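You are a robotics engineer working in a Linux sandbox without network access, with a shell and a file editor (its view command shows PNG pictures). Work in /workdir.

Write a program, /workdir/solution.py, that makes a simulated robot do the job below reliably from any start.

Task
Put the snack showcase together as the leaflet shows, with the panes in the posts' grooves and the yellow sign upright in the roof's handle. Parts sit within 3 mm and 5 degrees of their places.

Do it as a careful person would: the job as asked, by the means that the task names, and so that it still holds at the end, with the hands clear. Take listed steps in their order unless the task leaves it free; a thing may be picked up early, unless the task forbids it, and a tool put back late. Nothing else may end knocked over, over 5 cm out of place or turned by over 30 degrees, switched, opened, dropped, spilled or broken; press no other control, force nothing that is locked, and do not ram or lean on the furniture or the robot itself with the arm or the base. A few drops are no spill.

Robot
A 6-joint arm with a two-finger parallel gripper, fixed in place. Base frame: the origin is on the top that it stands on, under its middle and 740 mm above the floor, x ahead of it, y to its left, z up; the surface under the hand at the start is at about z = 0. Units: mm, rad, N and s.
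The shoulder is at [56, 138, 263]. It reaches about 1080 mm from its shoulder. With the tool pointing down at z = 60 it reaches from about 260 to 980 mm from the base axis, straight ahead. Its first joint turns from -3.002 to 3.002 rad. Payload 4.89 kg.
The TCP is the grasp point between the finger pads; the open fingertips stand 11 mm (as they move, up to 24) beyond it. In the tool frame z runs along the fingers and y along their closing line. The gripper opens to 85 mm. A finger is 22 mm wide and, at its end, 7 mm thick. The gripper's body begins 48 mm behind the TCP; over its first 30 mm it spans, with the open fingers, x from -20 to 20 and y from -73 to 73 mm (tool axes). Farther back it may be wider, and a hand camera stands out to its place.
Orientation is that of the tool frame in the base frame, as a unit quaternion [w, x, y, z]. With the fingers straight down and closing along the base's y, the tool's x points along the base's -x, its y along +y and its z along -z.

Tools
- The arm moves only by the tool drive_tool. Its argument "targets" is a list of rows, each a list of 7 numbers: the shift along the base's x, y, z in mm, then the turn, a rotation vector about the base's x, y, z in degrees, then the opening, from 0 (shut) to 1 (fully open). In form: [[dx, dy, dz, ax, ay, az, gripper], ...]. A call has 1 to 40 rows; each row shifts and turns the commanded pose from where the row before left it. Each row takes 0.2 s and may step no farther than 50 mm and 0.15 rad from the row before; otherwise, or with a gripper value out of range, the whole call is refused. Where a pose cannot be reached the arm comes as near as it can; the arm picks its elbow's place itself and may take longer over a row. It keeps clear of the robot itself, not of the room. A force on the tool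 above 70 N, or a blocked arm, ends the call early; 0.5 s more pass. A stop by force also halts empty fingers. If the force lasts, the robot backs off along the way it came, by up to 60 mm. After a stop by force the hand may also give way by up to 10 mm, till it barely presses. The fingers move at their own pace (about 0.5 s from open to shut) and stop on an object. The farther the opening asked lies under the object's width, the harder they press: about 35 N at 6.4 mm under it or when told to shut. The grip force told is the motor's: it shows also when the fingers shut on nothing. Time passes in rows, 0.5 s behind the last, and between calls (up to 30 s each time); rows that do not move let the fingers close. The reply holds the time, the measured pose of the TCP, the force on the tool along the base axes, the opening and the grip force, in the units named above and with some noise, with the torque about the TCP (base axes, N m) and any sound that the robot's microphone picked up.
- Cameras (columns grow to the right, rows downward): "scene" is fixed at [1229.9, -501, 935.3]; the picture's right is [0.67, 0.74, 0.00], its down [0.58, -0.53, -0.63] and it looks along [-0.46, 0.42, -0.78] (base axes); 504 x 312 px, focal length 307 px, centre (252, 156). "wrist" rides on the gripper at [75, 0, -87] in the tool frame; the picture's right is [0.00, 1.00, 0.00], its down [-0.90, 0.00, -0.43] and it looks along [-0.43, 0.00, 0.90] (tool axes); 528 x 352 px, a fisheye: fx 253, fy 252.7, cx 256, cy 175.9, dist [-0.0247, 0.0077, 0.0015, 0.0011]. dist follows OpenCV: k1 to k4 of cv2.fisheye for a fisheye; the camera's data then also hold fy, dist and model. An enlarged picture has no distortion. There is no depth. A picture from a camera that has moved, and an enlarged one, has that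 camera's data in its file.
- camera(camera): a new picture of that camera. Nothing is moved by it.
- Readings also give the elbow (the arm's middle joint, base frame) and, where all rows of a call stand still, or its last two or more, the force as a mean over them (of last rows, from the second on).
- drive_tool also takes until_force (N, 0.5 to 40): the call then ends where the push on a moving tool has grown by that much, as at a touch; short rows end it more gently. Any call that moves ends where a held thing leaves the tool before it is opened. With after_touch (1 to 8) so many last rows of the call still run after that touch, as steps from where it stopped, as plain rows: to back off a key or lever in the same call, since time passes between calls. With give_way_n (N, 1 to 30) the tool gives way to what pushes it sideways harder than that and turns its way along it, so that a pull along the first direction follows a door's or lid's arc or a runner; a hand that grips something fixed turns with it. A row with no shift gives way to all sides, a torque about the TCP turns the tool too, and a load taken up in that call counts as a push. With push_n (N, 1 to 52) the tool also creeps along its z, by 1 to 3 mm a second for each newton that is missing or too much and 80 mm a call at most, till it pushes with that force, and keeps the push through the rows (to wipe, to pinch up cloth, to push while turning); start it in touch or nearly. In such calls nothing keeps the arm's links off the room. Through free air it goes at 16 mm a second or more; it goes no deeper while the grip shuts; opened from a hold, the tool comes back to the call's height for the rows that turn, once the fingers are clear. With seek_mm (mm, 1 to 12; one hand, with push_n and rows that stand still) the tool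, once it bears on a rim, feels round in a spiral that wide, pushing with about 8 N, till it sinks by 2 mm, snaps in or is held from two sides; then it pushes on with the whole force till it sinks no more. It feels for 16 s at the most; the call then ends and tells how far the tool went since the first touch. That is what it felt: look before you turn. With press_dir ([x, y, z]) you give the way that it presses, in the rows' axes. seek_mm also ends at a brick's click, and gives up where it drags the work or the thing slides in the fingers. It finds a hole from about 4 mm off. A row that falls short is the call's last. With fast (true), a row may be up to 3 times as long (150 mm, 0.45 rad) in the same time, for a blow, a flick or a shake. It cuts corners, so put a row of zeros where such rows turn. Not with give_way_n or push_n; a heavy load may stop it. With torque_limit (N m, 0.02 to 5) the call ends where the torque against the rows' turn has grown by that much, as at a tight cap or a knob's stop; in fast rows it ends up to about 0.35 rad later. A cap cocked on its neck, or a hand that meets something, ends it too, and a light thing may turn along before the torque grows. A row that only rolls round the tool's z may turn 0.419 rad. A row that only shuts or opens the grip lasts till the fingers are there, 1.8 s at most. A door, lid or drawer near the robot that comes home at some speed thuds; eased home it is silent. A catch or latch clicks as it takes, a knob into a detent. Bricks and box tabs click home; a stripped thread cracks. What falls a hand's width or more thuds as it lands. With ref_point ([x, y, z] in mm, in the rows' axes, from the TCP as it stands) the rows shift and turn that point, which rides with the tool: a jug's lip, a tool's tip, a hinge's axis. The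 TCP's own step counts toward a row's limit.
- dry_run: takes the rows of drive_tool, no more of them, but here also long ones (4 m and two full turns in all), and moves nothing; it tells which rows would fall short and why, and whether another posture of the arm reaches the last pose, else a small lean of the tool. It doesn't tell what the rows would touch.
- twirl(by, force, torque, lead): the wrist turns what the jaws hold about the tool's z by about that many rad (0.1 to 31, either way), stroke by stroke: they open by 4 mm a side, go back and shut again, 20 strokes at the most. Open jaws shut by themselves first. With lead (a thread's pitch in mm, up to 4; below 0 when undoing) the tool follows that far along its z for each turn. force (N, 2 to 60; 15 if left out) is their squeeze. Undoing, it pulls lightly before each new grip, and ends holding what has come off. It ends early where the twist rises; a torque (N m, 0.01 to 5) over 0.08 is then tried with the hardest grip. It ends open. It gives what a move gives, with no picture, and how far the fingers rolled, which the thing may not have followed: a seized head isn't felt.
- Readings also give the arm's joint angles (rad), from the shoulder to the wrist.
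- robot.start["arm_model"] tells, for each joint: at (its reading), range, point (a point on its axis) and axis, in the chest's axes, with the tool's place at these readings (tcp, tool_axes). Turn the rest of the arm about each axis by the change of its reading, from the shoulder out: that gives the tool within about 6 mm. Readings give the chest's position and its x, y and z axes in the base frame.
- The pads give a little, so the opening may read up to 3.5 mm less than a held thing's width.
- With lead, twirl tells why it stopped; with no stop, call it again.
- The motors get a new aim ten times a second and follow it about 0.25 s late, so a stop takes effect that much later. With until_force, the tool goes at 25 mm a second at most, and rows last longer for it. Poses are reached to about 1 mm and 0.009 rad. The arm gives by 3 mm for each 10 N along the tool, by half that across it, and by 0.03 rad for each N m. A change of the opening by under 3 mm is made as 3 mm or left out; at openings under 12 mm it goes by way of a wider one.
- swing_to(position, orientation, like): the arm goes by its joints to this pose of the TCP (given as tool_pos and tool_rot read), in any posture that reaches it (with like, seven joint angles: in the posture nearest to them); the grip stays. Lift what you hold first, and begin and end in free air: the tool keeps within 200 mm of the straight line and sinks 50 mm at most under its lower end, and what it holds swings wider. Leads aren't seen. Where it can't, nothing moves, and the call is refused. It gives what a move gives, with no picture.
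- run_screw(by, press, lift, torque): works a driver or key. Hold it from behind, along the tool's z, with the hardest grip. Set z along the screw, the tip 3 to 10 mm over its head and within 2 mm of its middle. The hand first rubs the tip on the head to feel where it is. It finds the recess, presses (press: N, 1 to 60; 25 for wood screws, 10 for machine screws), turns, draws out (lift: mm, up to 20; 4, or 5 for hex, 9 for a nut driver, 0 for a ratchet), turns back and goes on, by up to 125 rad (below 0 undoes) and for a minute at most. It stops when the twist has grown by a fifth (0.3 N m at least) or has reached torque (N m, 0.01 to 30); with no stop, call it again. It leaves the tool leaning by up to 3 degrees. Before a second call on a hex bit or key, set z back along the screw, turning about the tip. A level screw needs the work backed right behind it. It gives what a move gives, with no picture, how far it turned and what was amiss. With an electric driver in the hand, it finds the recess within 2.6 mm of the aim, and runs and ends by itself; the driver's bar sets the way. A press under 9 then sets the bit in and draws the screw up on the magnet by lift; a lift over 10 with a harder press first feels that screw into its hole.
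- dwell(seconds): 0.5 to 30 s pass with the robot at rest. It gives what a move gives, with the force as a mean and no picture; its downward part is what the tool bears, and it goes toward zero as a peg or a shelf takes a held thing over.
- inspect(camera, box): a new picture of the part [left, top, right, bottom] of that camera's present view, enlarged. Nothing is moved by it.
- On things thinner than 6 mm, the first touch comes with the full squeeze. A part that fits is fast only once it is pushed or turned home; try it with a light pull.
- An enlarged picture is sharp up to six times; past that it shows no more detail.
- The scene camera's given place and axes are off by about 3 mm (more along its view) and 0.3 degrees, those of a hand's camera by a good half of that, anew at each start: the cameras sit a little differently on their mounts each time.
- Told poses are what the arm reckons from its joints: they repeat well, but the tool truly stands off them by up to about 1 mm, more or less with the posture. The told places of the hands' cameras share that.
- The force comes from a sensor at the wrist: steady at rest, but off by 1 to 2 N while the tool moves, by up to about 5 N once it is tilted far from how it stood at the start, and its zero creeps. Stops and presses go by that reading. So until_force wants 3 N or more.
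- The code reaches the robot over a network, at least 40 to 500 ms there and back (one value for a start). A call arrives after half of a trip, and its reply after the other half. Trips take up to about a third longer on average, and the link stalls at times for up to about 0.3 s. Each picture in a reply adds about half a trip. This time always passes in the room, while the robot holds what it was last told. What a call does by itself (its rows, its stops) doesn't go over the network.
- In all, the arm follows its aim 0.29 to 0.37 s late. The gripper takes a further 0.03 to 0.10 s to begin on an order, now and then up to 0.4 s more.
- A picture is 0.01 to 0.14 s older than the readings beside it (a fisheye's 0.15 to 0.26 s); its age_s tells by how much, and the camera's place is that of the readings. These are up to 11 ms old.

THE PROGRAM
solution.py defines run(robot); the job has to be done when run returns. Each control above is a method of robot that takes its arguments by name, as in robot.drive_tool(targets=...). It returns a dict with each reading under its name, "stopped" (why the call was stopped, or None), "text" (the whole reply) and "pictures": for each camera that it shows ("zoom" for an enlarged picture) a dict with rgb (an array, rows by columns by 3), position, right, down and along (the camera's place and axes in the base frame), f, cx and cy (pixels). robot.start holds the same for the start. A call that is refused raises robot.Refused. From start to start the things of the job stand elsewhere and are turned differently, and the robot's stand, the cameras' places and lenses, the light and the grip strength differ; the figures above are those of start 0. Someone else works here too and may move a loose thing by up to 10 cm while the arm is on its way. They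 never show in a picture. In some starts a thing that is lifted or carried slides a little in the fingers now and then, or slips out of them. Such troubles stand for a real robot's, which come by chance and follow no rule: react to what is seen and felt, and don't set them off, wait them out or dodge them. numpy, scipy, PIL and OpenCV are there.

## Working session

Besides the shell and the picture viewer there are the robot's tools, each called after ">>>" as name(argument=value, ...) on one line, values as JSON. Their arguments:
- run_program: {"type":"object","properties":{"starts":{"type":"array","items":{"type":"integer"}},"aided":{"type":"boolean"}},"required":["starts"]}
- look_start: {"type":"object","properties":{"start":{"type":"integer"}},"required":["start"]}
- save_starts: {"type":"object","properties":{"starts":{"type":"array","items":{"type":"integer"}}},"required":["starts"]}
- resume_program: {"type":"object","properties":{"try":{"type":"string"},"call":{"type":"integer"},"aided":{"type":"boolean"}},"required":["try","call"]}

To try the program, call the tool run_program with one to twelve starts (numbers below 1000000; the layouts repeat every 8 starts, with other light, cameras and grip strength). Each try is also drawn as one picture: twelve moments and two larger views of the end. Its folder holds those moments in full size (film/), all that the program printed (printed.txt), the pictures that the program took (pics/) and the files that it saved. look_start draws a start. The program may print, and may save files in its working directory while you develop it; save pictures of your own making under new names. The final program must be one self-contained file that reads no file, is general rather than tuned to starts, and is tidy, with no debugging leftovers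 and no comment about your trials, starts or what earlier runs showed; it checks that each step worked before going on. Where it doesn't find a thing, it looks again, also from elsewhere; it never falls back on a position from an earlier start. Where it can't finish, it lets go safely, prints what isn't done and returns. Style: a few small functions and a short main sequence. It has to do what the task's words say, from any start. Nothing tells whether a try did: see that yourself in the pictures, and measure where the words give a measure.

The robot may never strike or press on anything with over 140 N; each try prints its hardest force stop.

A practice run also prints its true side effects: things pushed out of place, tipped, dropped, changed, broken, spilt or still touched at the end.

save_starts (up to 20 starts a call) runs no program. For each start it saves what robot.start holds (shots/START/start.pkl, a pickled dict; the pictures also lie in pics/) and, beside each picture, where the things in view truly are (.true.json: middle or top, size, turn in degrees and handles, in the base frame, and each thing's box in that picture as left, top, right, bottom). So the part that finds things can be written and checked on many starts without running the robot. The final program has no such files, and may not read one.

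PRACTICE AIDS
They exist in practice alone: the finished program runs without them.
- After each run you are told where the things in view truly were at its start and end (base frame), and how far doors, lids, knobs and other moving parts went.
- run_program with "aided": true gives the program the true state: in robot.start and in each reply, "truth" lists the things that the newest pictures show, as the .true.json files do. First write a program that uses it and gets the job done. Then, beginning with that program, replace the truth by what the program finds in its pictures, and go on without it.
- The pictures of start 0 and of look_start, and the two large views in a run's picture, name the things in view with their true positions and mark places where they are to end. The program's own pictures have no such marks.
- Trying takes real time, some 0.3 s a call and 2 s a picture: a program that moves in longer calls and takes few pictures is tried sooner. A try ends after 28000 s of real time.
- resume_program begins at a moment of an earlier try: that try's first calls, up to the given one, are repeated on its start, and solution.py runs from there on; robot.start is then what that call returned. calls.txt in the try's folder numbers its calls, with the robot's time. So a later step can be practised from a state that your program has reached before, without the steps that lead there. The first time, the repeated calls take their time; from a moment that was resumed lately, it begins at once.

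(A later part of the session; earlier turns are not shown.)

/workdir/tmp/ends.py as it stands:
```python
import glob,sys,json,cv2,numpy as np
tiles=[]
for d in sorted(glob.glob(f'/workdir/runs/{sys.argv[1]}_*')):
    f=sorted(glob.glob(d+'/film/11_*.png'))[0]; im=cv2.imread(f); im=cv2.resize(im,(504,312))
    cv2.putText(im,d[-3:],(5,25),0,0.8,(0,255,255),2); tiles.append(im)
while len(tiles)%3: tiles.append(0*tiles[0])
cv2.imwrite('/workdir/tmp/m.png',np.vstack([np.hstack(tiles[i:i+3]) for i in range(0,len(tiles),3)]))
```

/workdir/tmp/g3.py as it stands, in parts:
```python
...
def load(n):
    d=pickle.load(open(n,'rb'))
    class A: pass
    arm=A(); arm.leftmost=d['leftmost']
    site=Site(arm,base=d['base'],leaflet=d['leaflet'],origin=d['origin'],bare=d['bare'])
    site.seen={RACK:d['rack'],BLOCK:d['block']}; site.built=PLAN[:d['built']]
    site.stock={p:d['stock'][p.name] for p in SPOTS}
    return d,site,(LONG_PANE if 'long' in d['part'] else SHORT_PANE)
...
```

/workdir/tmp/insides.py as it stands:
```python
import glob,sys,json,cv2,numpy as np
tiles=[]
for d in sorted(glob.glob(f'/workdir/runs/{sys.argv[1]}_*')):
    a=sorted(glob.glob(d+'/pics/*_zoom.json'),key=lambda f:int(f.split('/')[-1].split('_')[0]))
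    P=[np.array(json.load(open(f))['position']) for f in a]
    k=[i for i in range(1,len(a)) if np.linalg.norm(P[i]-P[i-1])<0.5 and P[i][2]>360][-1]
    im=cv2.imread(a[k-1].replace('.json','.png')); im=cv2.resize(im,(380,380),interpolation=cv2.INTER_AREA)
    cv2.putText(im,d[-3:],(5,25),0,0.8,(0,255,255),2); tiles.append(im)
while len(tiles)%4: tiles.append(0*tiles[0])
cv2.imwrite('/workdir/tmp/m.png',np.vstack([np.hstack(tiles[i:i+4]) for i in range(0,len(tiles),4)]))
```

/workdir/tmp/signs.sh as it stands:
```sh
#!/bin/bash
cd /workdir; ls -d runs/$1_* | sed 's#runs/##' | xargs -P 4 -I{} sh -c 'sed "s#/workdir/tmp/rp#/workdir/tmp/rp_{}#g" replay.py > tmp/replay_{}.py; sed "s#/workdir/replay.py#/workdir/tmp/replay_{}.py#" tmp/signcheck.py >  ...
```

View /workdir/tmp/m.png

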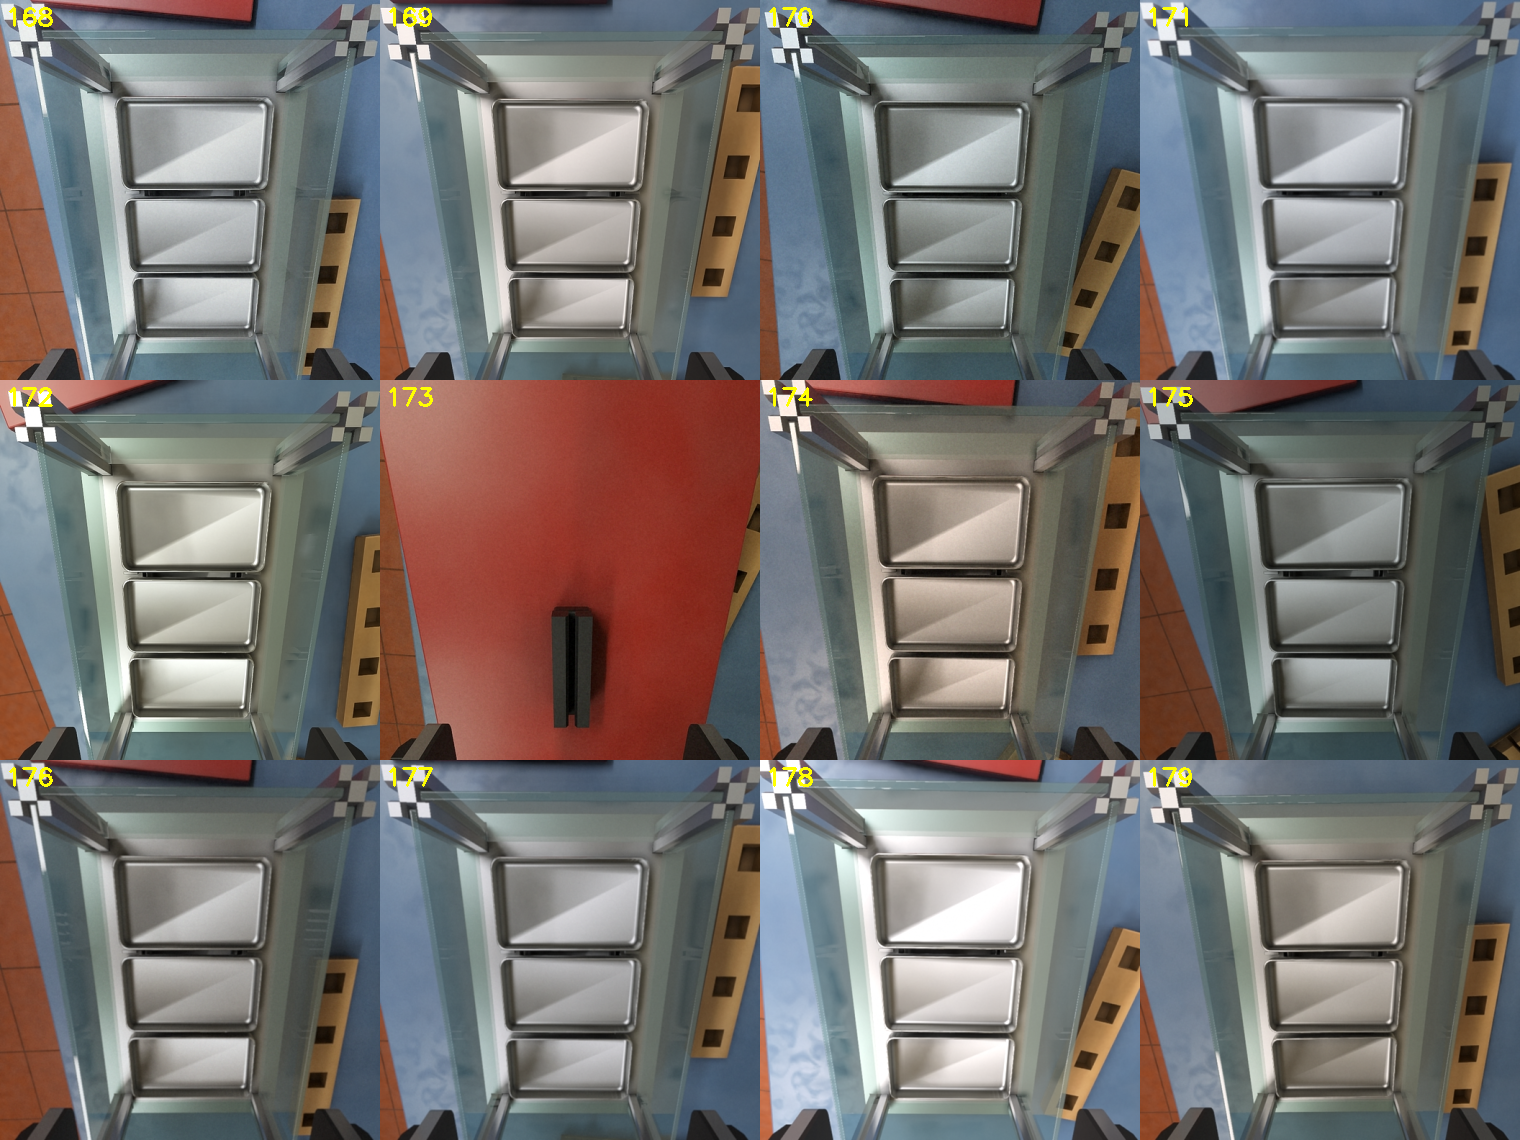

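>>> run_program(starts=[180,181,182,183,184,185,186,187,188,189,190,191])

```text
start 180: the program ran to its end; ended at 1032 s after 504 calls; force stops 0; side effects: none; picture: runs/074_start180/film.png
truly, at the start (base frame, mm): showcase base middle [592.0, -176.0, 29.0], turned -9.0 degrees; water pan middle [298.0, -34.0, 14.0], turned -6.0 degrees; snack tray middle [816.0, -262.0, 10.0], turned -5.0 degrees; snack tray middle [915.0, -306.0, 10.0], turned 1.0 degrees; snack tray middle [1040.0, -283.0, 10.0], turned 22.0 degrees; corner post middle [576.0, 28.0, 84.0], turned -3.0 degrees; corner post middle [636.0, 25.0, 84.0], turned -3.0 degrees; corner post middle [696.0, 21.0, 84.0], turned -3.0 degrees; corner post middle [756.0, 18.0, 84.0], turned -3.0 degrees; short pane middle [917.0, -45.0, 70.0], turned -19.0 degrees; short pane middle [927.0, -14.0, 70.0], turned -19.0 degrees; long pane middle [938.0, 18.0, 70.0], turned -19.0 degrees; long pane middle [948.0, 49.0, 70.0], turned -19.0 degrees; showcase roof middle [254.0, -238.0, 20.0], turned 6.0 degrees; snack sign middle [906.0, -78.0, 36.0], turned -19.0 degrees
truly, at the end (base frame, mm): showcase base middle [592.0, -176.0, 29.0], turned -9.0 degrees; snack tray middle [594.0, -177.0, 62.0], turned -9.0 degrees; snack tray middle [515.0, -165.0, 62.0], turned -9.0 degrees; snack tray middle [670.0, -189.0, 62.0], turned -9.0 degrees; corner post middle [733.0, -117.0, 102.0], turned -9.0 degrees; corner post middle [452.0, -236.0, 102.0], turned -9.0 degrees; corner post middle [709.0, -275.0, 102.0], turned -9.0 degrees; short pane middle [721.0, -197.0, 116.0], turned 81.0 degrees; long pane middle [581.0, -256.0, 116.0], turned -9.0 degrees; showcase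 roof middle [592.0, -177.0, 192.0], turned -9.0 degrees; snack sign middle [593.0, -177.0, 228.0], turned -9.0 degrees; post block middle [666.0, 23.0, 12.0], turned -3.0 degrees
the showcase is together

start 181: the program ran to its end; ended at 982 s after 516 calls; force stops 0; side effects: none; picture: runs/074_start181/film.png
truly, at the start (base frame, mm): showcase base middle [605.0, -151.0, 29.0], turned 4.0 degrees; water pan middle [283.0, -17.0, 14.0], turned 0.0 degrees; snack tray middle [822.0, -222.0, 10.0], turned -9.0 degrees; snack tray middle [926.0, -222.0, 10.0], turned 1.0 degrees; snack tray middle [1054.0, -192.0, 10.0], turned -1.0 degrees; corner post middle [450.0, 43.0, 84.0], turned -12.0 degrees; corner post middle [508.0, 30.0, 84.0], turned -12.0 degrees; corner post middle [567.0, 18.0, 84.0], turned -12.0 degrees; corner post middle [626.0, 6.0, 84.0], turned -12.0 degrees; short pane middle [937.0, -17.0, 70.0], turned 14.0 degrees; short pane middle [929.0, 15.0, 70.0], turned 14.0 degrees; long pane middle [921.0, 47.0, 70.0], turned 14.0 degrees; long pane middle [914.0, 79.0, 70.0], turned 14.0 degrees; showcase roof middle [243.0, -205.0, 20.0], turned 4.0 degrees; snack sign middle [945.0, -51.0, 36.0], turned 14.0 degrees
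truly, at the end (base frame, mm): showcase base middle [605.0, -151.0, 29.0], turned 4.0 degrees; snack tray middle [606.0, -151.0, 62.0], turned 4.0 degrees; snack tray middle [528.0, -157.0, 62.0], turned 4.0 degrees; snack tray middle [684.0, -145.0, 62.0], turned 4.0 degrees; corner post middle [729.0, -62.0, 102.0], turned 4.0 degrees; corner post middle [481.0, -240.0, 102.0], turned 4.0 degrees; corner post middle [741.0, -221.0, 102.0], turned 4.0 degrees; short pane middle [735.0, -142.0, 116.0], turned 94.0 degrees; long pane middle [600.0, -71.0, 116.0], turned 4.0 degrees; long pane middle [610.0, -230.0, 116.0], turned 4.0 degrees; showcase roof middle [606.0, -151.0, 192.0], turned 4.0 degrees; snack sign middle [605.0, -151.0, 228.0], turned 4.0 degrees; post block middle [538.0, 24.0, 12.0], turned -12.0 degrees
tray: it is no longer where it was
the showcase is together

start 182: the program ran to its end; ended at 885 s after 503 calls; force stops 0; side effects: none; picture: runs/074_start182/film.png
truly, at the start (base frame, mm): showcase base middle [604.0, -165.0, 29.0], turned 4.0 degrees; water pan middle [295.0, -12.0, 14.0], turned 19.0 degrees; snack tray middle [819.0, -289.0, 10.0], turned 6.0 degrees; snack tray middle [927.0, -295.0, 10.0], turned -6.0 degrees; snack tray middle [1055.0, -252.0, 10.0], turned -13.0 degrees; corner post middle [446.0, -16.0, 84.0], turned 7.0 degrees; corner post middle [506.0, -9.0, 84.0], turned 7.0 degrees; corner post middle [565.0, -2.0, 84.0], turned 7.0 degrees; corner post middle [625.0, 5.0, 84.0], turned 7.0 degrees; short pane middle [860.0, -37.0, 70.0], turned -25.0 degrees; short pane middle [874.0, -7.0, 70.0], turned -25.0 degrees; long pane middle [888.0, 23.0, 70.0], turned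 -25.0 degrees; long pane middle [901.0, 53.0, 70.0], turned -25.0 degrees; showcase roof middle [283.0, -220.0, 20.0], turned 0.0 degrees; snack sign middle [846.0, -69.0, 36.0], turned -25.0 degrees; post block middle [535.0, -5.0, 12.0], turned 7.0 degrees
truly, at the end (base frame, mm): showcase base middle [604.0, -165.0, 29.0], turned 4.0 degrees; snack tray middle [604.0, -165.0, 62.0], turned 4.0 degrees; snack tray middle [526.0, -171.0, 62.0], turned 4.0 degrees; snack tray middle [683.0, -160.0, 62.0], turned 4.0 degrees; corner post middle [469.0, -95.0, 102.0], turned 4.0 degrees; corner post middle [480.0, -254.0, 102.0], turned 4.0 degrees; corner post middle [740.0, -235.0, 102.0], turned 4.0 degrees; short pane middle [474.0, -175.0, 116.0], turned 94.0 degrees; long pane middle [611.0, -245.0, 116.0], turned 4.0 degrees; showcase roof middle [603.0, -165.0, 192.0], turned 4.0 degrees; snack sign middle [605.0, -165.0, 228.0], turned 4.0 degrees; post block middle [536.0, -6.0, 12.0], turned 6.0 degrees
the showcase is together

start 183: the program ran to its end; ended at 960 s after 521 calls; force stops 0; side effects: none; picture: runs/074_start183/film.png
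truly, at the start (base frame, mm): showcase base middle [595.0, -165.0, 29.0], turned -9.0 degrees; water pan middle [247.0, -17.0, 14.0], turned -21.0 degrees; snack tray middle [822.0, -174.0, 10.0], turned -2.0 degrees; snack tray middle [920.0, -222.0, 10.0], turned 6.0 degrees; snack tray middle [1079.0, -202.0, 10.0], turned 12.0 degrees; corner post middle [522.0, 19.0, 84.0], turned 8.0 degrees; corner post middle [582.0, 28.0, 84.0], turned 8.0 degrees; corner post middle [641.0, 36.0, 84.0], turned 8.0 degrees; corner post middle [701.0, 45.0, 84.0], turned 8.0 degrees; short pane middle [913.0, 29.0, 70.0], turned 35.0 degrees; short pane middle [894.0, 55.0, 70.0], turned 35.0 degrees; long pane middle [875.0, 82.0, 70.0], turned 35.0 degrees; long pane middle [856.0, 109.0, 70.0], turned 35.0 degrees; showcase roof middle [265.0, -212.0, 20.0], turned 1.0 degrees; snack sign middle [933.0, 0.0, 36.0], turned 35.0 degrees; post block middle [611.0, 32.0, 12.0], turned 8.0 degrees
truly, at the end (base frame, mm): showcase base middle [595.0, -165.0, 29.0], turned -9.0 degrees; snack tray middle [673.0, -177.0, 62.0], turned -9.0 degrees; corner post middle [737.0, -107.0, 102.0], turned -9.0 degrees; corner post middle [711.0, -264.0, 102.0], turned -9.0 degrees; short pane middle [724.0, -185.0, 116.0], turned 81.0 degrees; showcase roof middle [596.0, -165.0, 192.0], turned -9.0 degrees; snack sign middle [597.0, -165.0, 228.0], turned -9.0 degrees; post block middle [611.0, 32.0, 12.0], turned 8.0 degrees
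water pan: it is no longer where it was
the showcase is together

start 184: the program ran to its end; ended at 1045 s after 520 calls; force stops 0; side effects: none; picture: runs/074_start184/film.png
truly, at the start (base frame, mm): showcase base middle [602.0, -119.0, 29.0], turned -2.0 degrees; water pan middle [397.0, 60.0, 14.0], turned 1.0 degrees; snack tray middle [831.0, -202.0, 10.0], turned 0.0 degrees; snack tray middle [925.0, -163.0, 10.0], turned 3.0 degrees; snack tray middle [1075.0, -170.0, 10.0], turned -12.0 degrees; corner post middle [606.0, 34.0, 84.0], turned -1.0 degrees; corner post middle [666.0, 33.0, 84.0], turned -1.0 degrees; corner post middle [726.0, 31.0, 84.0], turned -1.0 degrees; corner post middle [786.0, 30.0, 84.0], turned -1.0 degrees; short pane middle [939.0, 37.0, 70.0], turned -26.0 degrees; short pane middle [953.0, 67.0, 70.0], turned -26.0 degrees; long pane middle [968.0, 96.0, 70.0], turned -26.0 degrees; long pane middle [982.0, 126.0, 70.0], turned -26.0 degrees; showcase roof middle [271.0, -141.0, 20.0], turned -6.0 degrees; snack sign middle [923.0, 6.0, 36.0], turned -26.0 degrees
truly, at the end (base frame, mm): showcase base middle [602.0, -119.0, 29.0], turned -2.0 degrees; snack tray middle [682.0, -121.0, 62.0], turned -2.0 degrees; corner post middle [735.0, -45.0, 102.0], turned -2.0 degrees; corner post middle [469.0, -195.0, 102.0], turned -2.0 degrees; corner post middle [729.0, -204.0, 102.0], turned -2.0 degrees; short pane middle [732.0, -125.0, 116.0], turned 88.0 degrees; long pane middle [600.0, -199.0, 116.0], turned -2.0 degrees; showcase roof middle [602.0, -119.0, 192.0], turned -2.0 degrees; snack sign middle [603.0, -119.0, 228.0], turned -2.0 degrees; post block middle [696.0,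 32.0, 12.0], turned -1.0 degrees
tray: it does not go home
tray: it does not go home
the showcase is together

start 185: the program ran to its end; ended at 1071 s after 498 calls; force stops 0; side effects: none; picture: runs/074_start185/film.png
truly, at the start (base frame, mm): showcase base middle [599.0, -116.0, 29.0], turned 2.0 degrees; water pan middle [268.0, -2.0, 14.0], turned 15.0 degrees; snack tray middle [811.0, -232.0, 10.0], turned 6.0 degrees; snack tray middle [917.0, -243.0, 10.0], turned -5.0 degrees; snack tray middle [1079.0, -191.0, 10.0], turned 19.0 degrees; corner post middle [475.0, 49.0, 84.0], turned 1.0 degrees; corner post middle [535.0, 50.0, 84.0], turned 1.0 degrees; corner post middle [595.0, 51.0, 84.0], turned 1.0 degrees; corner post middle [655.0, 53.0, 84.0], turned 1.0 degrees; short pane middle [890.0, -72.0, 70.0], turned -3.0 degrees; short pane middle [892.0, -39.0, 70.0], turned -3.0 degrees; long pane middle [894.0, -6.0, 70.0], turned -3.0 degrees; long pane middle [896.0, 27.0, 70.0], turned -3.0 degrees; showcase roof middle [261.0, -189.0, 20.0], turned 2.0 degrees; snack sign middle [888.0, -107.0, 36.0], turned -3.0 degrees; leaflet middle [376.0, 244.0, 133.0], turned -2.0 degrees
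truly, at the end (base frame, mm): showcase base middle [599.0, -116.0, 29.0], turned 2.0 degrees; snack tray middle [521.0, -118.0, 62.0], turned 1.0 degrees; corner post middle [467.0, -39.0, 102.0], turned 2.0 degrees; corner post middle [472.0, -199.0, 102.0], turned 2.0 degrees; corner post middle [732.0, -192.0, 102.0], turned 2.0 degrees; short pane middle [469.0, -118.0, 116.0], turned 92.0 degrees; long pane middle [603.0, -195.0, 116.0], turned 1.0 degrees; showcase roof middle [598.0, -115.0, 192.0], turned 1.0 degrees; snack sign middle [599.0, -115.0, 228.0], turned 2.0 degrees
the showcase is together

start 186: the program ran to its end; ended at 1051 s after 504 calls; force stops 0; side effects: none; picture: runs/074_start186/film.png
truly, at the start (base frame, mm): showcase base middle [600.0, -129.0, 29.0], turned 9.0 degrees; water pan middle [262.0, -13.0, 14.0], turned 1.0 degrees; snack tray middle [827.0, -242.0, 10.0], turned 0.0 degrees; snack tray middle [932.0, -235.0, 10.0], turned 1.0 degrees; snack tray middle [1067.0, -223.0, 10.0], turned -11.0 degrees; corner post middle [541.0, 53.0, 84.0], turned -4.0 degrees; corner post middle [601.0, 49.0, 84.0], turned -4.0 degrees; corner post middle [661.0, 46.0, 84.0], turned -4.0 degrees; corner post middle [721.0, 42.0, 84.0], turned -4.0 degrees; short pane middle [958.0, -54.0, 70.0], turned -9.0 degrees; short pane middle [963.0, -22.0, 70.0], turned -9.0 degrees; long pane middle [968.0, 11.0, 70.0], turned -9.0 degrees; long pane middle [973.0, 44.0, 70.0], turned -9.0 degrees; showcase roof middle [271.0, -183.0, 20.0], turned 2.0 degrees; snack sign middle [953.0, -89.0, 36.0], turned -9.0 degrees
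truly, at the end (base frame, mm): showcase base middle [600.0, -129.0, 29.0], turned 9.0 degrees; snack tray middle [601.0, -129.0, 62.0], turned 9.0 degrees; snack tray middle [524.0, -142.0, 62.0], turned 9.0 degrees; snack tray middle [678.0, -117.0, 62.0], turned 9.0 degrees; corner post middle [459.0, -71.0, 102.0], turned 9.0 degrees; corner post middle [484.0, -229.0, 102.0], turned 9.0 degrees; corner post middle [741.0, -187.0, 102.0], turned 9.0 degrees; short pane middle [472.0, -150.0, 116.0], turned 99.0 degrees; long pane middle [612.0, -208.0, 116.0], turned 9.0 degrees; showcase roof middle [601.0, -130.0, 192.0], turned 9.0 degrees; snack sign middle [601.0, -130.0, 228.0], turned 9.0 degrees; post block middle [631.0, 47.0, 12.0], turned -4.0 degrees
tray: it does not go home
the showcase is together

start 187: the program ran to its end; ended at 864 s after 495 calls; force stops 0; side effects: none; picture: runs/074_start187/film.png
truly, at the start (base frame, mm): showcase base middle [613.0, -68.0, 29.0], turned 0.0 degrees; water pan middle [319.0, 50.0, 14.0], turned 6.0 degrees; snack tray middle [816.0, -170.0, 10.0], turned 1.0 degrees; snack tray middle [916.0, -184.0, 10.0], turned -4.0 degrees; snack tray middle [1031.0, -201.0, 10.0], turned -8.0 degrees; corner post middle [578.0, 91.0, 84.0], turned 1.0 degrees; corner post middle [638.0, 93.0, 84.0], turned 1.0 degrees; corner post middle [698.0, 94.0, 84.0], turned 1.0 degrees; corner post middle [758.0, 95.0, 84.0], turned 1.0 degrees; short pane middle [943.0, 21.0, 70.0], turned -31.0 degrees; short pane middle [959.0, 49.0, 70.0], turned -31.0 degrees; long pane middle [976.0, 78.0, 70.0], turned -31.0 degrees; long pane middle [993.0, 106.0, 70.0], turned -31.0 degrees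; showcase roof middle [254.0, -162.0, 20.0], turned 0.0 degrees; snack sign middle [925.0, -9.0, 36.0], turned -31.0 degrees; post block middle [668.0, 93.0, 12.0], turned 1.0 degrees
truly, at the end (base frame, mm): showcase base middle [613.0, -68.0, 29.0], turned 0.0 degrees; snack tray middle [613.0, -68.0, 62.0], turned 0.0 degrees; snack tray middle [534.0, -68.0, 62.0], turned 0.0 degrees; snack tray middle [691.0, -68.0, 62.0], turned -180.0 degrees; corner post middle [743.0, 11.0, 102.0], turned 0.0 degrees; corner post middle [482.0, -147.0, 102.0], turned -1.0 degrees; corner post middle [742.0, -149.0, 102.0], turned 0.0 degrees; short pane middle [742.0, -68.0, 116.0], turned 90.0 degrees; long pane middle [613.0, -148.0, 116.0], turned 0.0 degrees; showcase roof middle [612.0, -68.0, 192.0], turned 0.0 degrees; snack sign middle [613.0, -68.0, 228.0], turned 0.0 degrees
the showcase is together

start 188: the program ran to its end; ended at 944 s after 500 calls; force stops 0; side effects: none; picture: runs/074_start188/film.png
truly, at the start (base frame, mm): showcase base middle [592.0, -176.0, 29.0], turned -9.0 degrees; water pan middle [298.0, -34.0, 14.0], turned -6.0 degrees; snack tray middle [816.0, -262.0, 10.0], turned -5.0 degrees; snack tray middle [915.0, -306.0, 10.0], turned 1.0 degrees; snack tray middle [1040.0, -283.0, 10.0], turned 22.0 degrees; corner post middle [576.0, 28.0, 84.0], turned -3.0 degrees; corner post middle [636.0, 25.0, 84.0], turned -3.0 degrees; corner post middle [696.0, 21.0, 84.0], turned -3.0 degrees; corner post middle [756.0, 18.0, 84.0], turned -3.0 degrees; short pane middle [917.0, -45.0, 70.0], turned -19.0 degrees; short pane middle [927.0, -14.0, 70.0], turned -19.0 degrees; long pane middle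 [938.0, 18.0, 70.0], turned -19.0 degrees; long pane middle [948.0, 49.0, 70.0], turned -19.0 degrees; showcase roof middle [254.0, -238.0, 20.0], turned 6.0 degrees; snack sign middle [906.0, -78.0, 36.0], turned -19.0 degrees; post block middle [666.0, 23.0, 12.0], turned -3.0 degrees
truly, at the end (base frame, mm): showcase base middle [592.0, -176.0, 29.0], turned -9.0 degrees; snack tray middle [593.0, -176.0, 62.0], turned -9.0 degrees; snack tray middle [516.0, -165.0, 62.0], turned -9.0 degrees; snack tray middle [670.0, -189.0, 62.0], turned -8.0 degrees; corner post middle [476.0, -78.0, 102.0], turned -9.0 degrees; corner post middle [452.0, -236.0, 102.0], turned -8.0 degrees; corner post middle [709.0, -275.0, 102.0], turned -9.0 degrees; short pane middle [464.0, -157.0, 116.0], turned 81.0 degrees; long pane middle [581.0, -255.0, 116.0], turned -9.0 degrees; showcase roof middle [593.0, -176.0, 192.0], turned -9.0 degrees; snack sign middle [593.0, -176.0, 228.0], turned -8.0 degrees; post block middle [666.0, 24.0, 12.0], turned -3.0 degrees
the showcase is together

start 189: the program ran to its end; ended at 951 s after 495 calls; force stops 0; side effects: none; picture: runs/074_start189/film.png
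truly, at the start (base frame, mm): showcase base middle [605.0, -151.0, 29.0], turned 4.0 degrees; water pan middle [283.0, -17.0, 14.0], turned 0.0 degrees; snack tray middle [822.0, -222.0, 10.0], turned -9.0 degrees; snack tray middle [926.0, -222.0, 10.0], turned 1.0 degrees; snack tray middle [1054.0, -192.0, 10.0], turned -1.0 degrees; corner post middle [450.0, 43.0, 84.0], turned -12.0 degrees; corner post middle [508.0, 30.0, 84.0], turned -12.0 degrees; corner post middle [567.0, 18.0, 84.0], turned -12.0 degrees; corner post middle [626.0, 6.0, 84.0], turned -12.0 degrees; short pane middle [937.0, -17.0, 70.0], turned 14.0 degrees; short pane middle [929.0, 15.0, 70.0], turned 14.0 degrees; long pane middle [921.0, 47.0, 70.0], turned 14.0 degrees; long pane middle [914.0, 79.0, 70.0], turned 14.0 degrees; showcase roof middle [243.0, -205.0, 20.0], turned 4.0 degrees; snack sign middle [945.0, -51.0, 36.0], turned 14.0 degrees; leaflet middle [326.0, 229.0, 133.0], turned 8.0 degrees
truly, at the end (base frame, mm): showcase base middle [605.0, -151.0, 29.0], turned 4.0 degrees; snack tray middle [528.0, -157.0, 62.0], turned 4.0 degrees; snack tray middle [684.0, -146.0, 62.0], turned 4.0 degrees; corner post middle [729.0, -62.0, 102.0], turned 4.0 degrees; corner post middle [481.0, -241.0, 102.0], turned 4.0 degrees; corner post middle [741.0, -221.0, 102.0], turned 4.0 degrees; short pane middle [735.0, -142.0, 116.0], turned 94.0 degrees; long pane middle [612.0, -231.0, 116.0], turned 4.0 degrees; showcase roof middle [605.0, -152.0, 192.0], turned 4.0 degrees; snack sign middle [606.0, -152.0, 228.0], turned 4.0 degrees; post block middle [538.0, 24.0, 12.0], turned -12.0 degrees
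the showcase is together

start 190: the program ran to its end; ended at 1074 s after 513 calls; force stops 0; side effects: none; picture: runs/074_start190/film.png
truly, at the start (base frame, mm): showcase base middle [604.0, -165.0, 29.0], turned 4.0 degrees; water pan middle [295.0, -12.0, 14.0], turned 19.0 degrees; snack tray middle [819.0, -289.0, 10.0], turned 6.0 degrees; snack tray middle [927.0, -295.0, 10.0], turned -6.0 degrees; snack tray middle [1055.0, -252.0, 10.0], turned -13.0 degrees; corner post middle [446.0, -16.0, 84.0], turned 7.0 degrees; corner post middle [506.0, -9.0, 84.0], turned 7.0 degrees; corner post middle [565.0, -2.0, 84.0], turned 7.0 degrees; corner post middle [625.0, 5.0, 84.0], turned 7.0 degrees; short pane middle [860.0, -37.0, 70.0], turned -25.0 degrees; short pane middle [874.0, -7.0, 70.0], turned -25.0 degrees; long pane middle [888.0, 23.0, 70.0], turned -25.0 degrees; long pane middle [901.0, 53.0, 70.0], turned -25.0 degrees; showcase roof middle [283.0, -220.0, 20.0], turned 0.0 degrees; snack sign middle [846.0, -69.0, 36.0], turned -25.0 degrees; leaflet middle [319.0, 198.0, 133.0], turned 0.0 degrees
truly, at the end (base frame, mm): showcase base middle [604.0, -165.0, 29.0], turned 4.0 degrees; snack tray middle [527.0, -170.0, 62.0], turned 4.0 degrees; corner post middle [469.0, -95.0, 102.0], turned 4.0 degrees; corner post middle [480.0, -254.0, 102.0], turned 4.0 degrees; short pane middle [474.0, -174.0, 116.0], turned 94.0 degrees; showcase roof middle [604.0, -165.0, 192.0], turned 4.0 degrees; snack sign middle [604.0, -165.0, 228.0], turned 4.0 degrees; post block middle [535.0, -5.0, 12.0], turned 7.0 degrees
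the showcase is together

start 191: the program ran to its end; ended at 955 s after 517 calls; force stops 0; side effects: none; picture: runs/074_start191/film.png
truly, at the start (base frame, mm): showcase base middle [596.0, -165.0, 29.0], turned -9.0 degrees; water pan middle [247.0, -17.0, 14.0], turned -21.0 degrees; snack tray middle [822.0, -174.0, 10.0], turned -2.0 degrees; snack tray middle [920.0, -222.0, 10.0], turned 6.0 degrees; snack tray middle [1079.0, -201.0, 10.0], turned 12.0 degrees; corner post middle [522.0, 20.0, 84.0], turned 8.0 degrees; corner post middle [582.0, 28.0, 84.0], turned 8.0 degrees; corner post middle [641.0, 36.0, 84.0], turned 8.0 degrees; corner post middle [701.0, 45.0, 84.0], turned 8.0 degrees; short pane middle [913.0, 29.0, 70.0], turned 35.0 degrees; short pane middle [894.0, 56.0, 70.0], turned 35.0 degrees; long pane middle [875.0, 83.0, 70.0], turned 35.0 degrees; long pane middle [856.0, 110.0, 70.0], turned 35.0 degrees; showcase roof middle [266.0, -212.0, 20.0], turned 1.0 degrees; snack sign middle [933.0, 0.0, 36.0], turned 35.0 degrees; leaflet middle [354.0, 237.0, 133.0], turned 6.0 degrees
truly, at the end (base frame, mm): showcase base middle [596.0, -165.0, 29.0], turned -9.0 degrees; snack tray middle [596.0, -164.0, 62.0], turned -9.0 degrees; snack tray middle [673.0, -177.0, 62.0], turned -9.0 degrees; corner post middle [736.0, -106.0, 102.0], turned -9.0 degrees; corner post middle [711.0, -264.0, 102.0], turned -9.0 degrees; short pane middle [724.0, -184.0, 116.0], turned 81.0 degrees; showcase roof middle [596.0, -164.0, 192.0], turned -9.0 degrees; snack sign middle [596.0, -165.0, 228.0], turned -9.0 degrees; post block middle [611.0, 32.0, 12.0], turned 8.0 degrees
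the showcase is together
```

```bash
cd /workdir && python3 - <<'E'
import glob,json,cv2,numpy as np
d='runs/073_start173'
a=sorted(glob.glob(d+'/pics/*_zoom.json'),key=lambda f:int(f.split('/')[-1].split('_')[0]))
P=[np.array(json.load(open(f))['position']) for f in a]
k=[i for i in range(1,len(a)) if np.linalg.norm(P[i]-P[i-1])<0.5 and P[i][2]>360][-2]
cv2.imwrite('tmp/m173.png',cv2.imread(a[k-1].replace('.json','.png')))
E
```

```text
(no output)
```

View /workdir/tmp/m173.png

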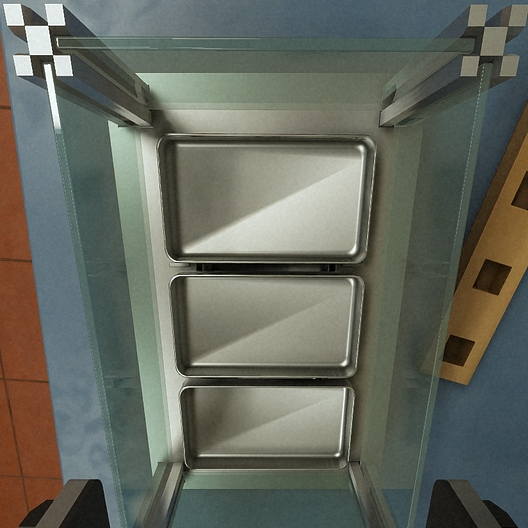

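```bash
cd /workdir; tmp/signs.sh 074; python3 tmp/ends.py 074 && cp tmp/m.png tmp/m_ends.png; python3 tmp/insides.py 074; cmp solution.py runs/074_start191/solution.py && cmp solution.py runs/073_start168/solution.py && echo "same file as tried"; grep -nE "open\(|pickle|truth|\bnote\b|debug|import os|sleep|[Ss]tart [0-9]|trial|run [0-9]" solution.py; python3 -m pyflakes solution.py 2>&1 | head; grep -h slipped runs/073_*/printed.txt runs/074_*/printed.txt | sort | uniq -c; grep -l slipped runs/073_*/printed.txt runs/074_*/printed.txt; grep -l "not go home" runs/073_*/printed.txt runs/074_*/printed.txt
```

```text
074_start180 base [ 592.79 -177.09   -8.63] sign top [ 0.4  -0.83  0.53  1.06  0.06 -0.06] mid [ 0.37 -0.27  0.53] 0.9
074_start181 base [ 605.44 -151.26    4.01] sign top [-0.51 -0.01  0.59  0.41  0.03 -0.17] mid [-0.53  0.2   0.59] 0.93
074_start182 base [ 603.96 -164.95    4.24] sign top [ 0.46 -0.06  0.59  0.41  0.07 -0.01] mid [0.42 0.16 0.59] 0.88
074_start183 base [ 596.   -164.92   -9.16] sign top [ 0.39 -0.39  1.15  0.7   0.05 -0.13] mid [ 0.36 -0.02  1.15] 0.96
074_start184 base [ 602.4  -118.76   -2.13] sign top [ 0.01 -0.06  0.28  0.39 -0.   -0.24] mid [0.01 0.15 0.28] 0.89
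074_start185 base [ 599.11 -115.14    1.55] sign top [-0.26 -0.    0.55  0.4   0.09 -0.11] mid [-0.31  0.21  0.56] 0.95
074_start186 base [ 600.57 -129.15    9.13] sign top [-0.18 -1.11  0.42  1.12  0.   -0.3 ] mid [-0.18 -0.52  0.42] 0.93
074_start187 base [612.22 -68.02  -0.22] sign top [ 0.44 -0.72  0.6   0.84  0.04 -0.13] mid [ 0.42 -0.28  0.6 ] 0.93
074_start188 base [ 592.8  -176.49   -8.65] sign top [ 0.03  0.16  0.46  0.53 -0.04  0.19] mid [0.05 0.44 0.46] 0.85
074_start189 base [ 605.91 -150.87    4.29] sign top [-0.15 -0.39  0.05  0.21 -0.03 -0.2 ] mid [-0.13 -0.28  0.05] 0.89
074_start190 base [ 604.86 -164.25    4.26] sign top [-0.23 -0.23 -0.43  0.3   0.01 -0.25] mid [-0.24 -0.07 -0.43] 0.88
074_start191 base [ 595.28 -164.3    -9.23] sign top [ 0.42 -0.19 -0.02  0.25  0.03  0.07] mid [ 0.41 -0.06 -0.02] 0.88
same file as tried
python3.13: No module named pyflakes
      1 sign: it slipped out of the fingers
      3 tray: it slipped out of the fingers
runs/073_start168/printed.txt
runs/073_start173/printed.txt
runs/073_start175/printed.txt
runs/074_start184/printed.txt
runs/074_start186/printed.txt
```

View /workdir/tmp/m_ends.png

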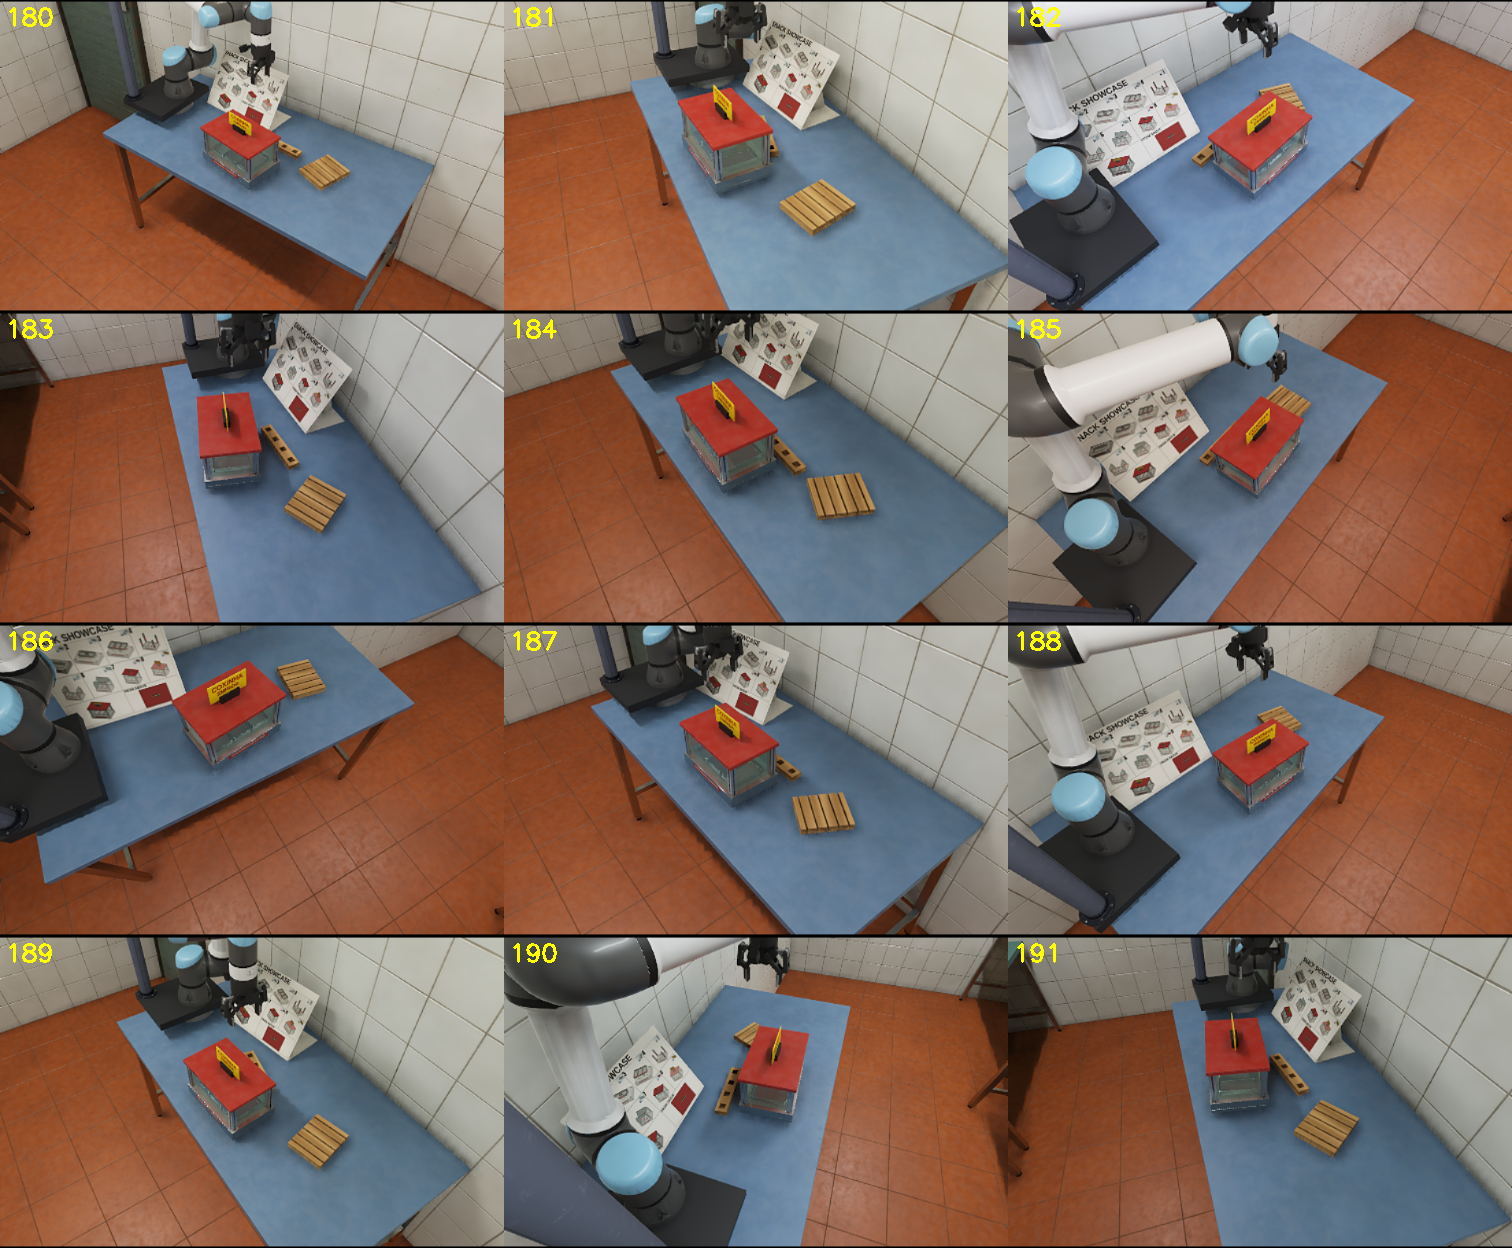

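View /workdir/tmp/m.png

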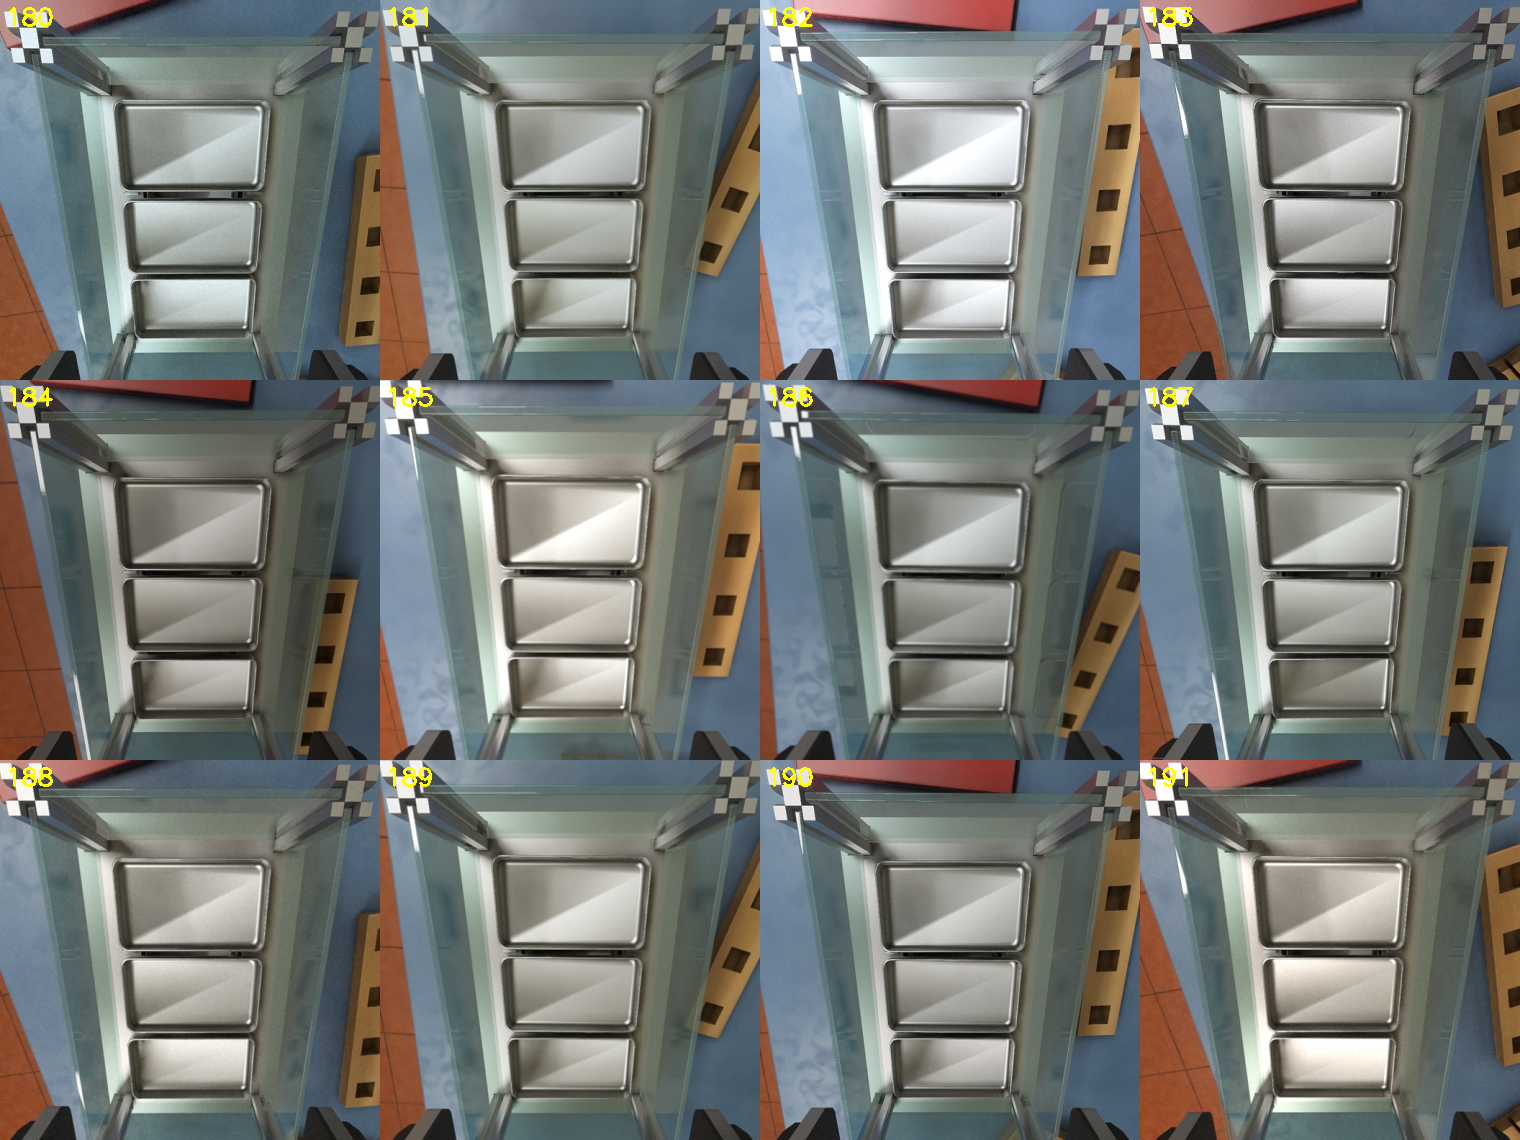

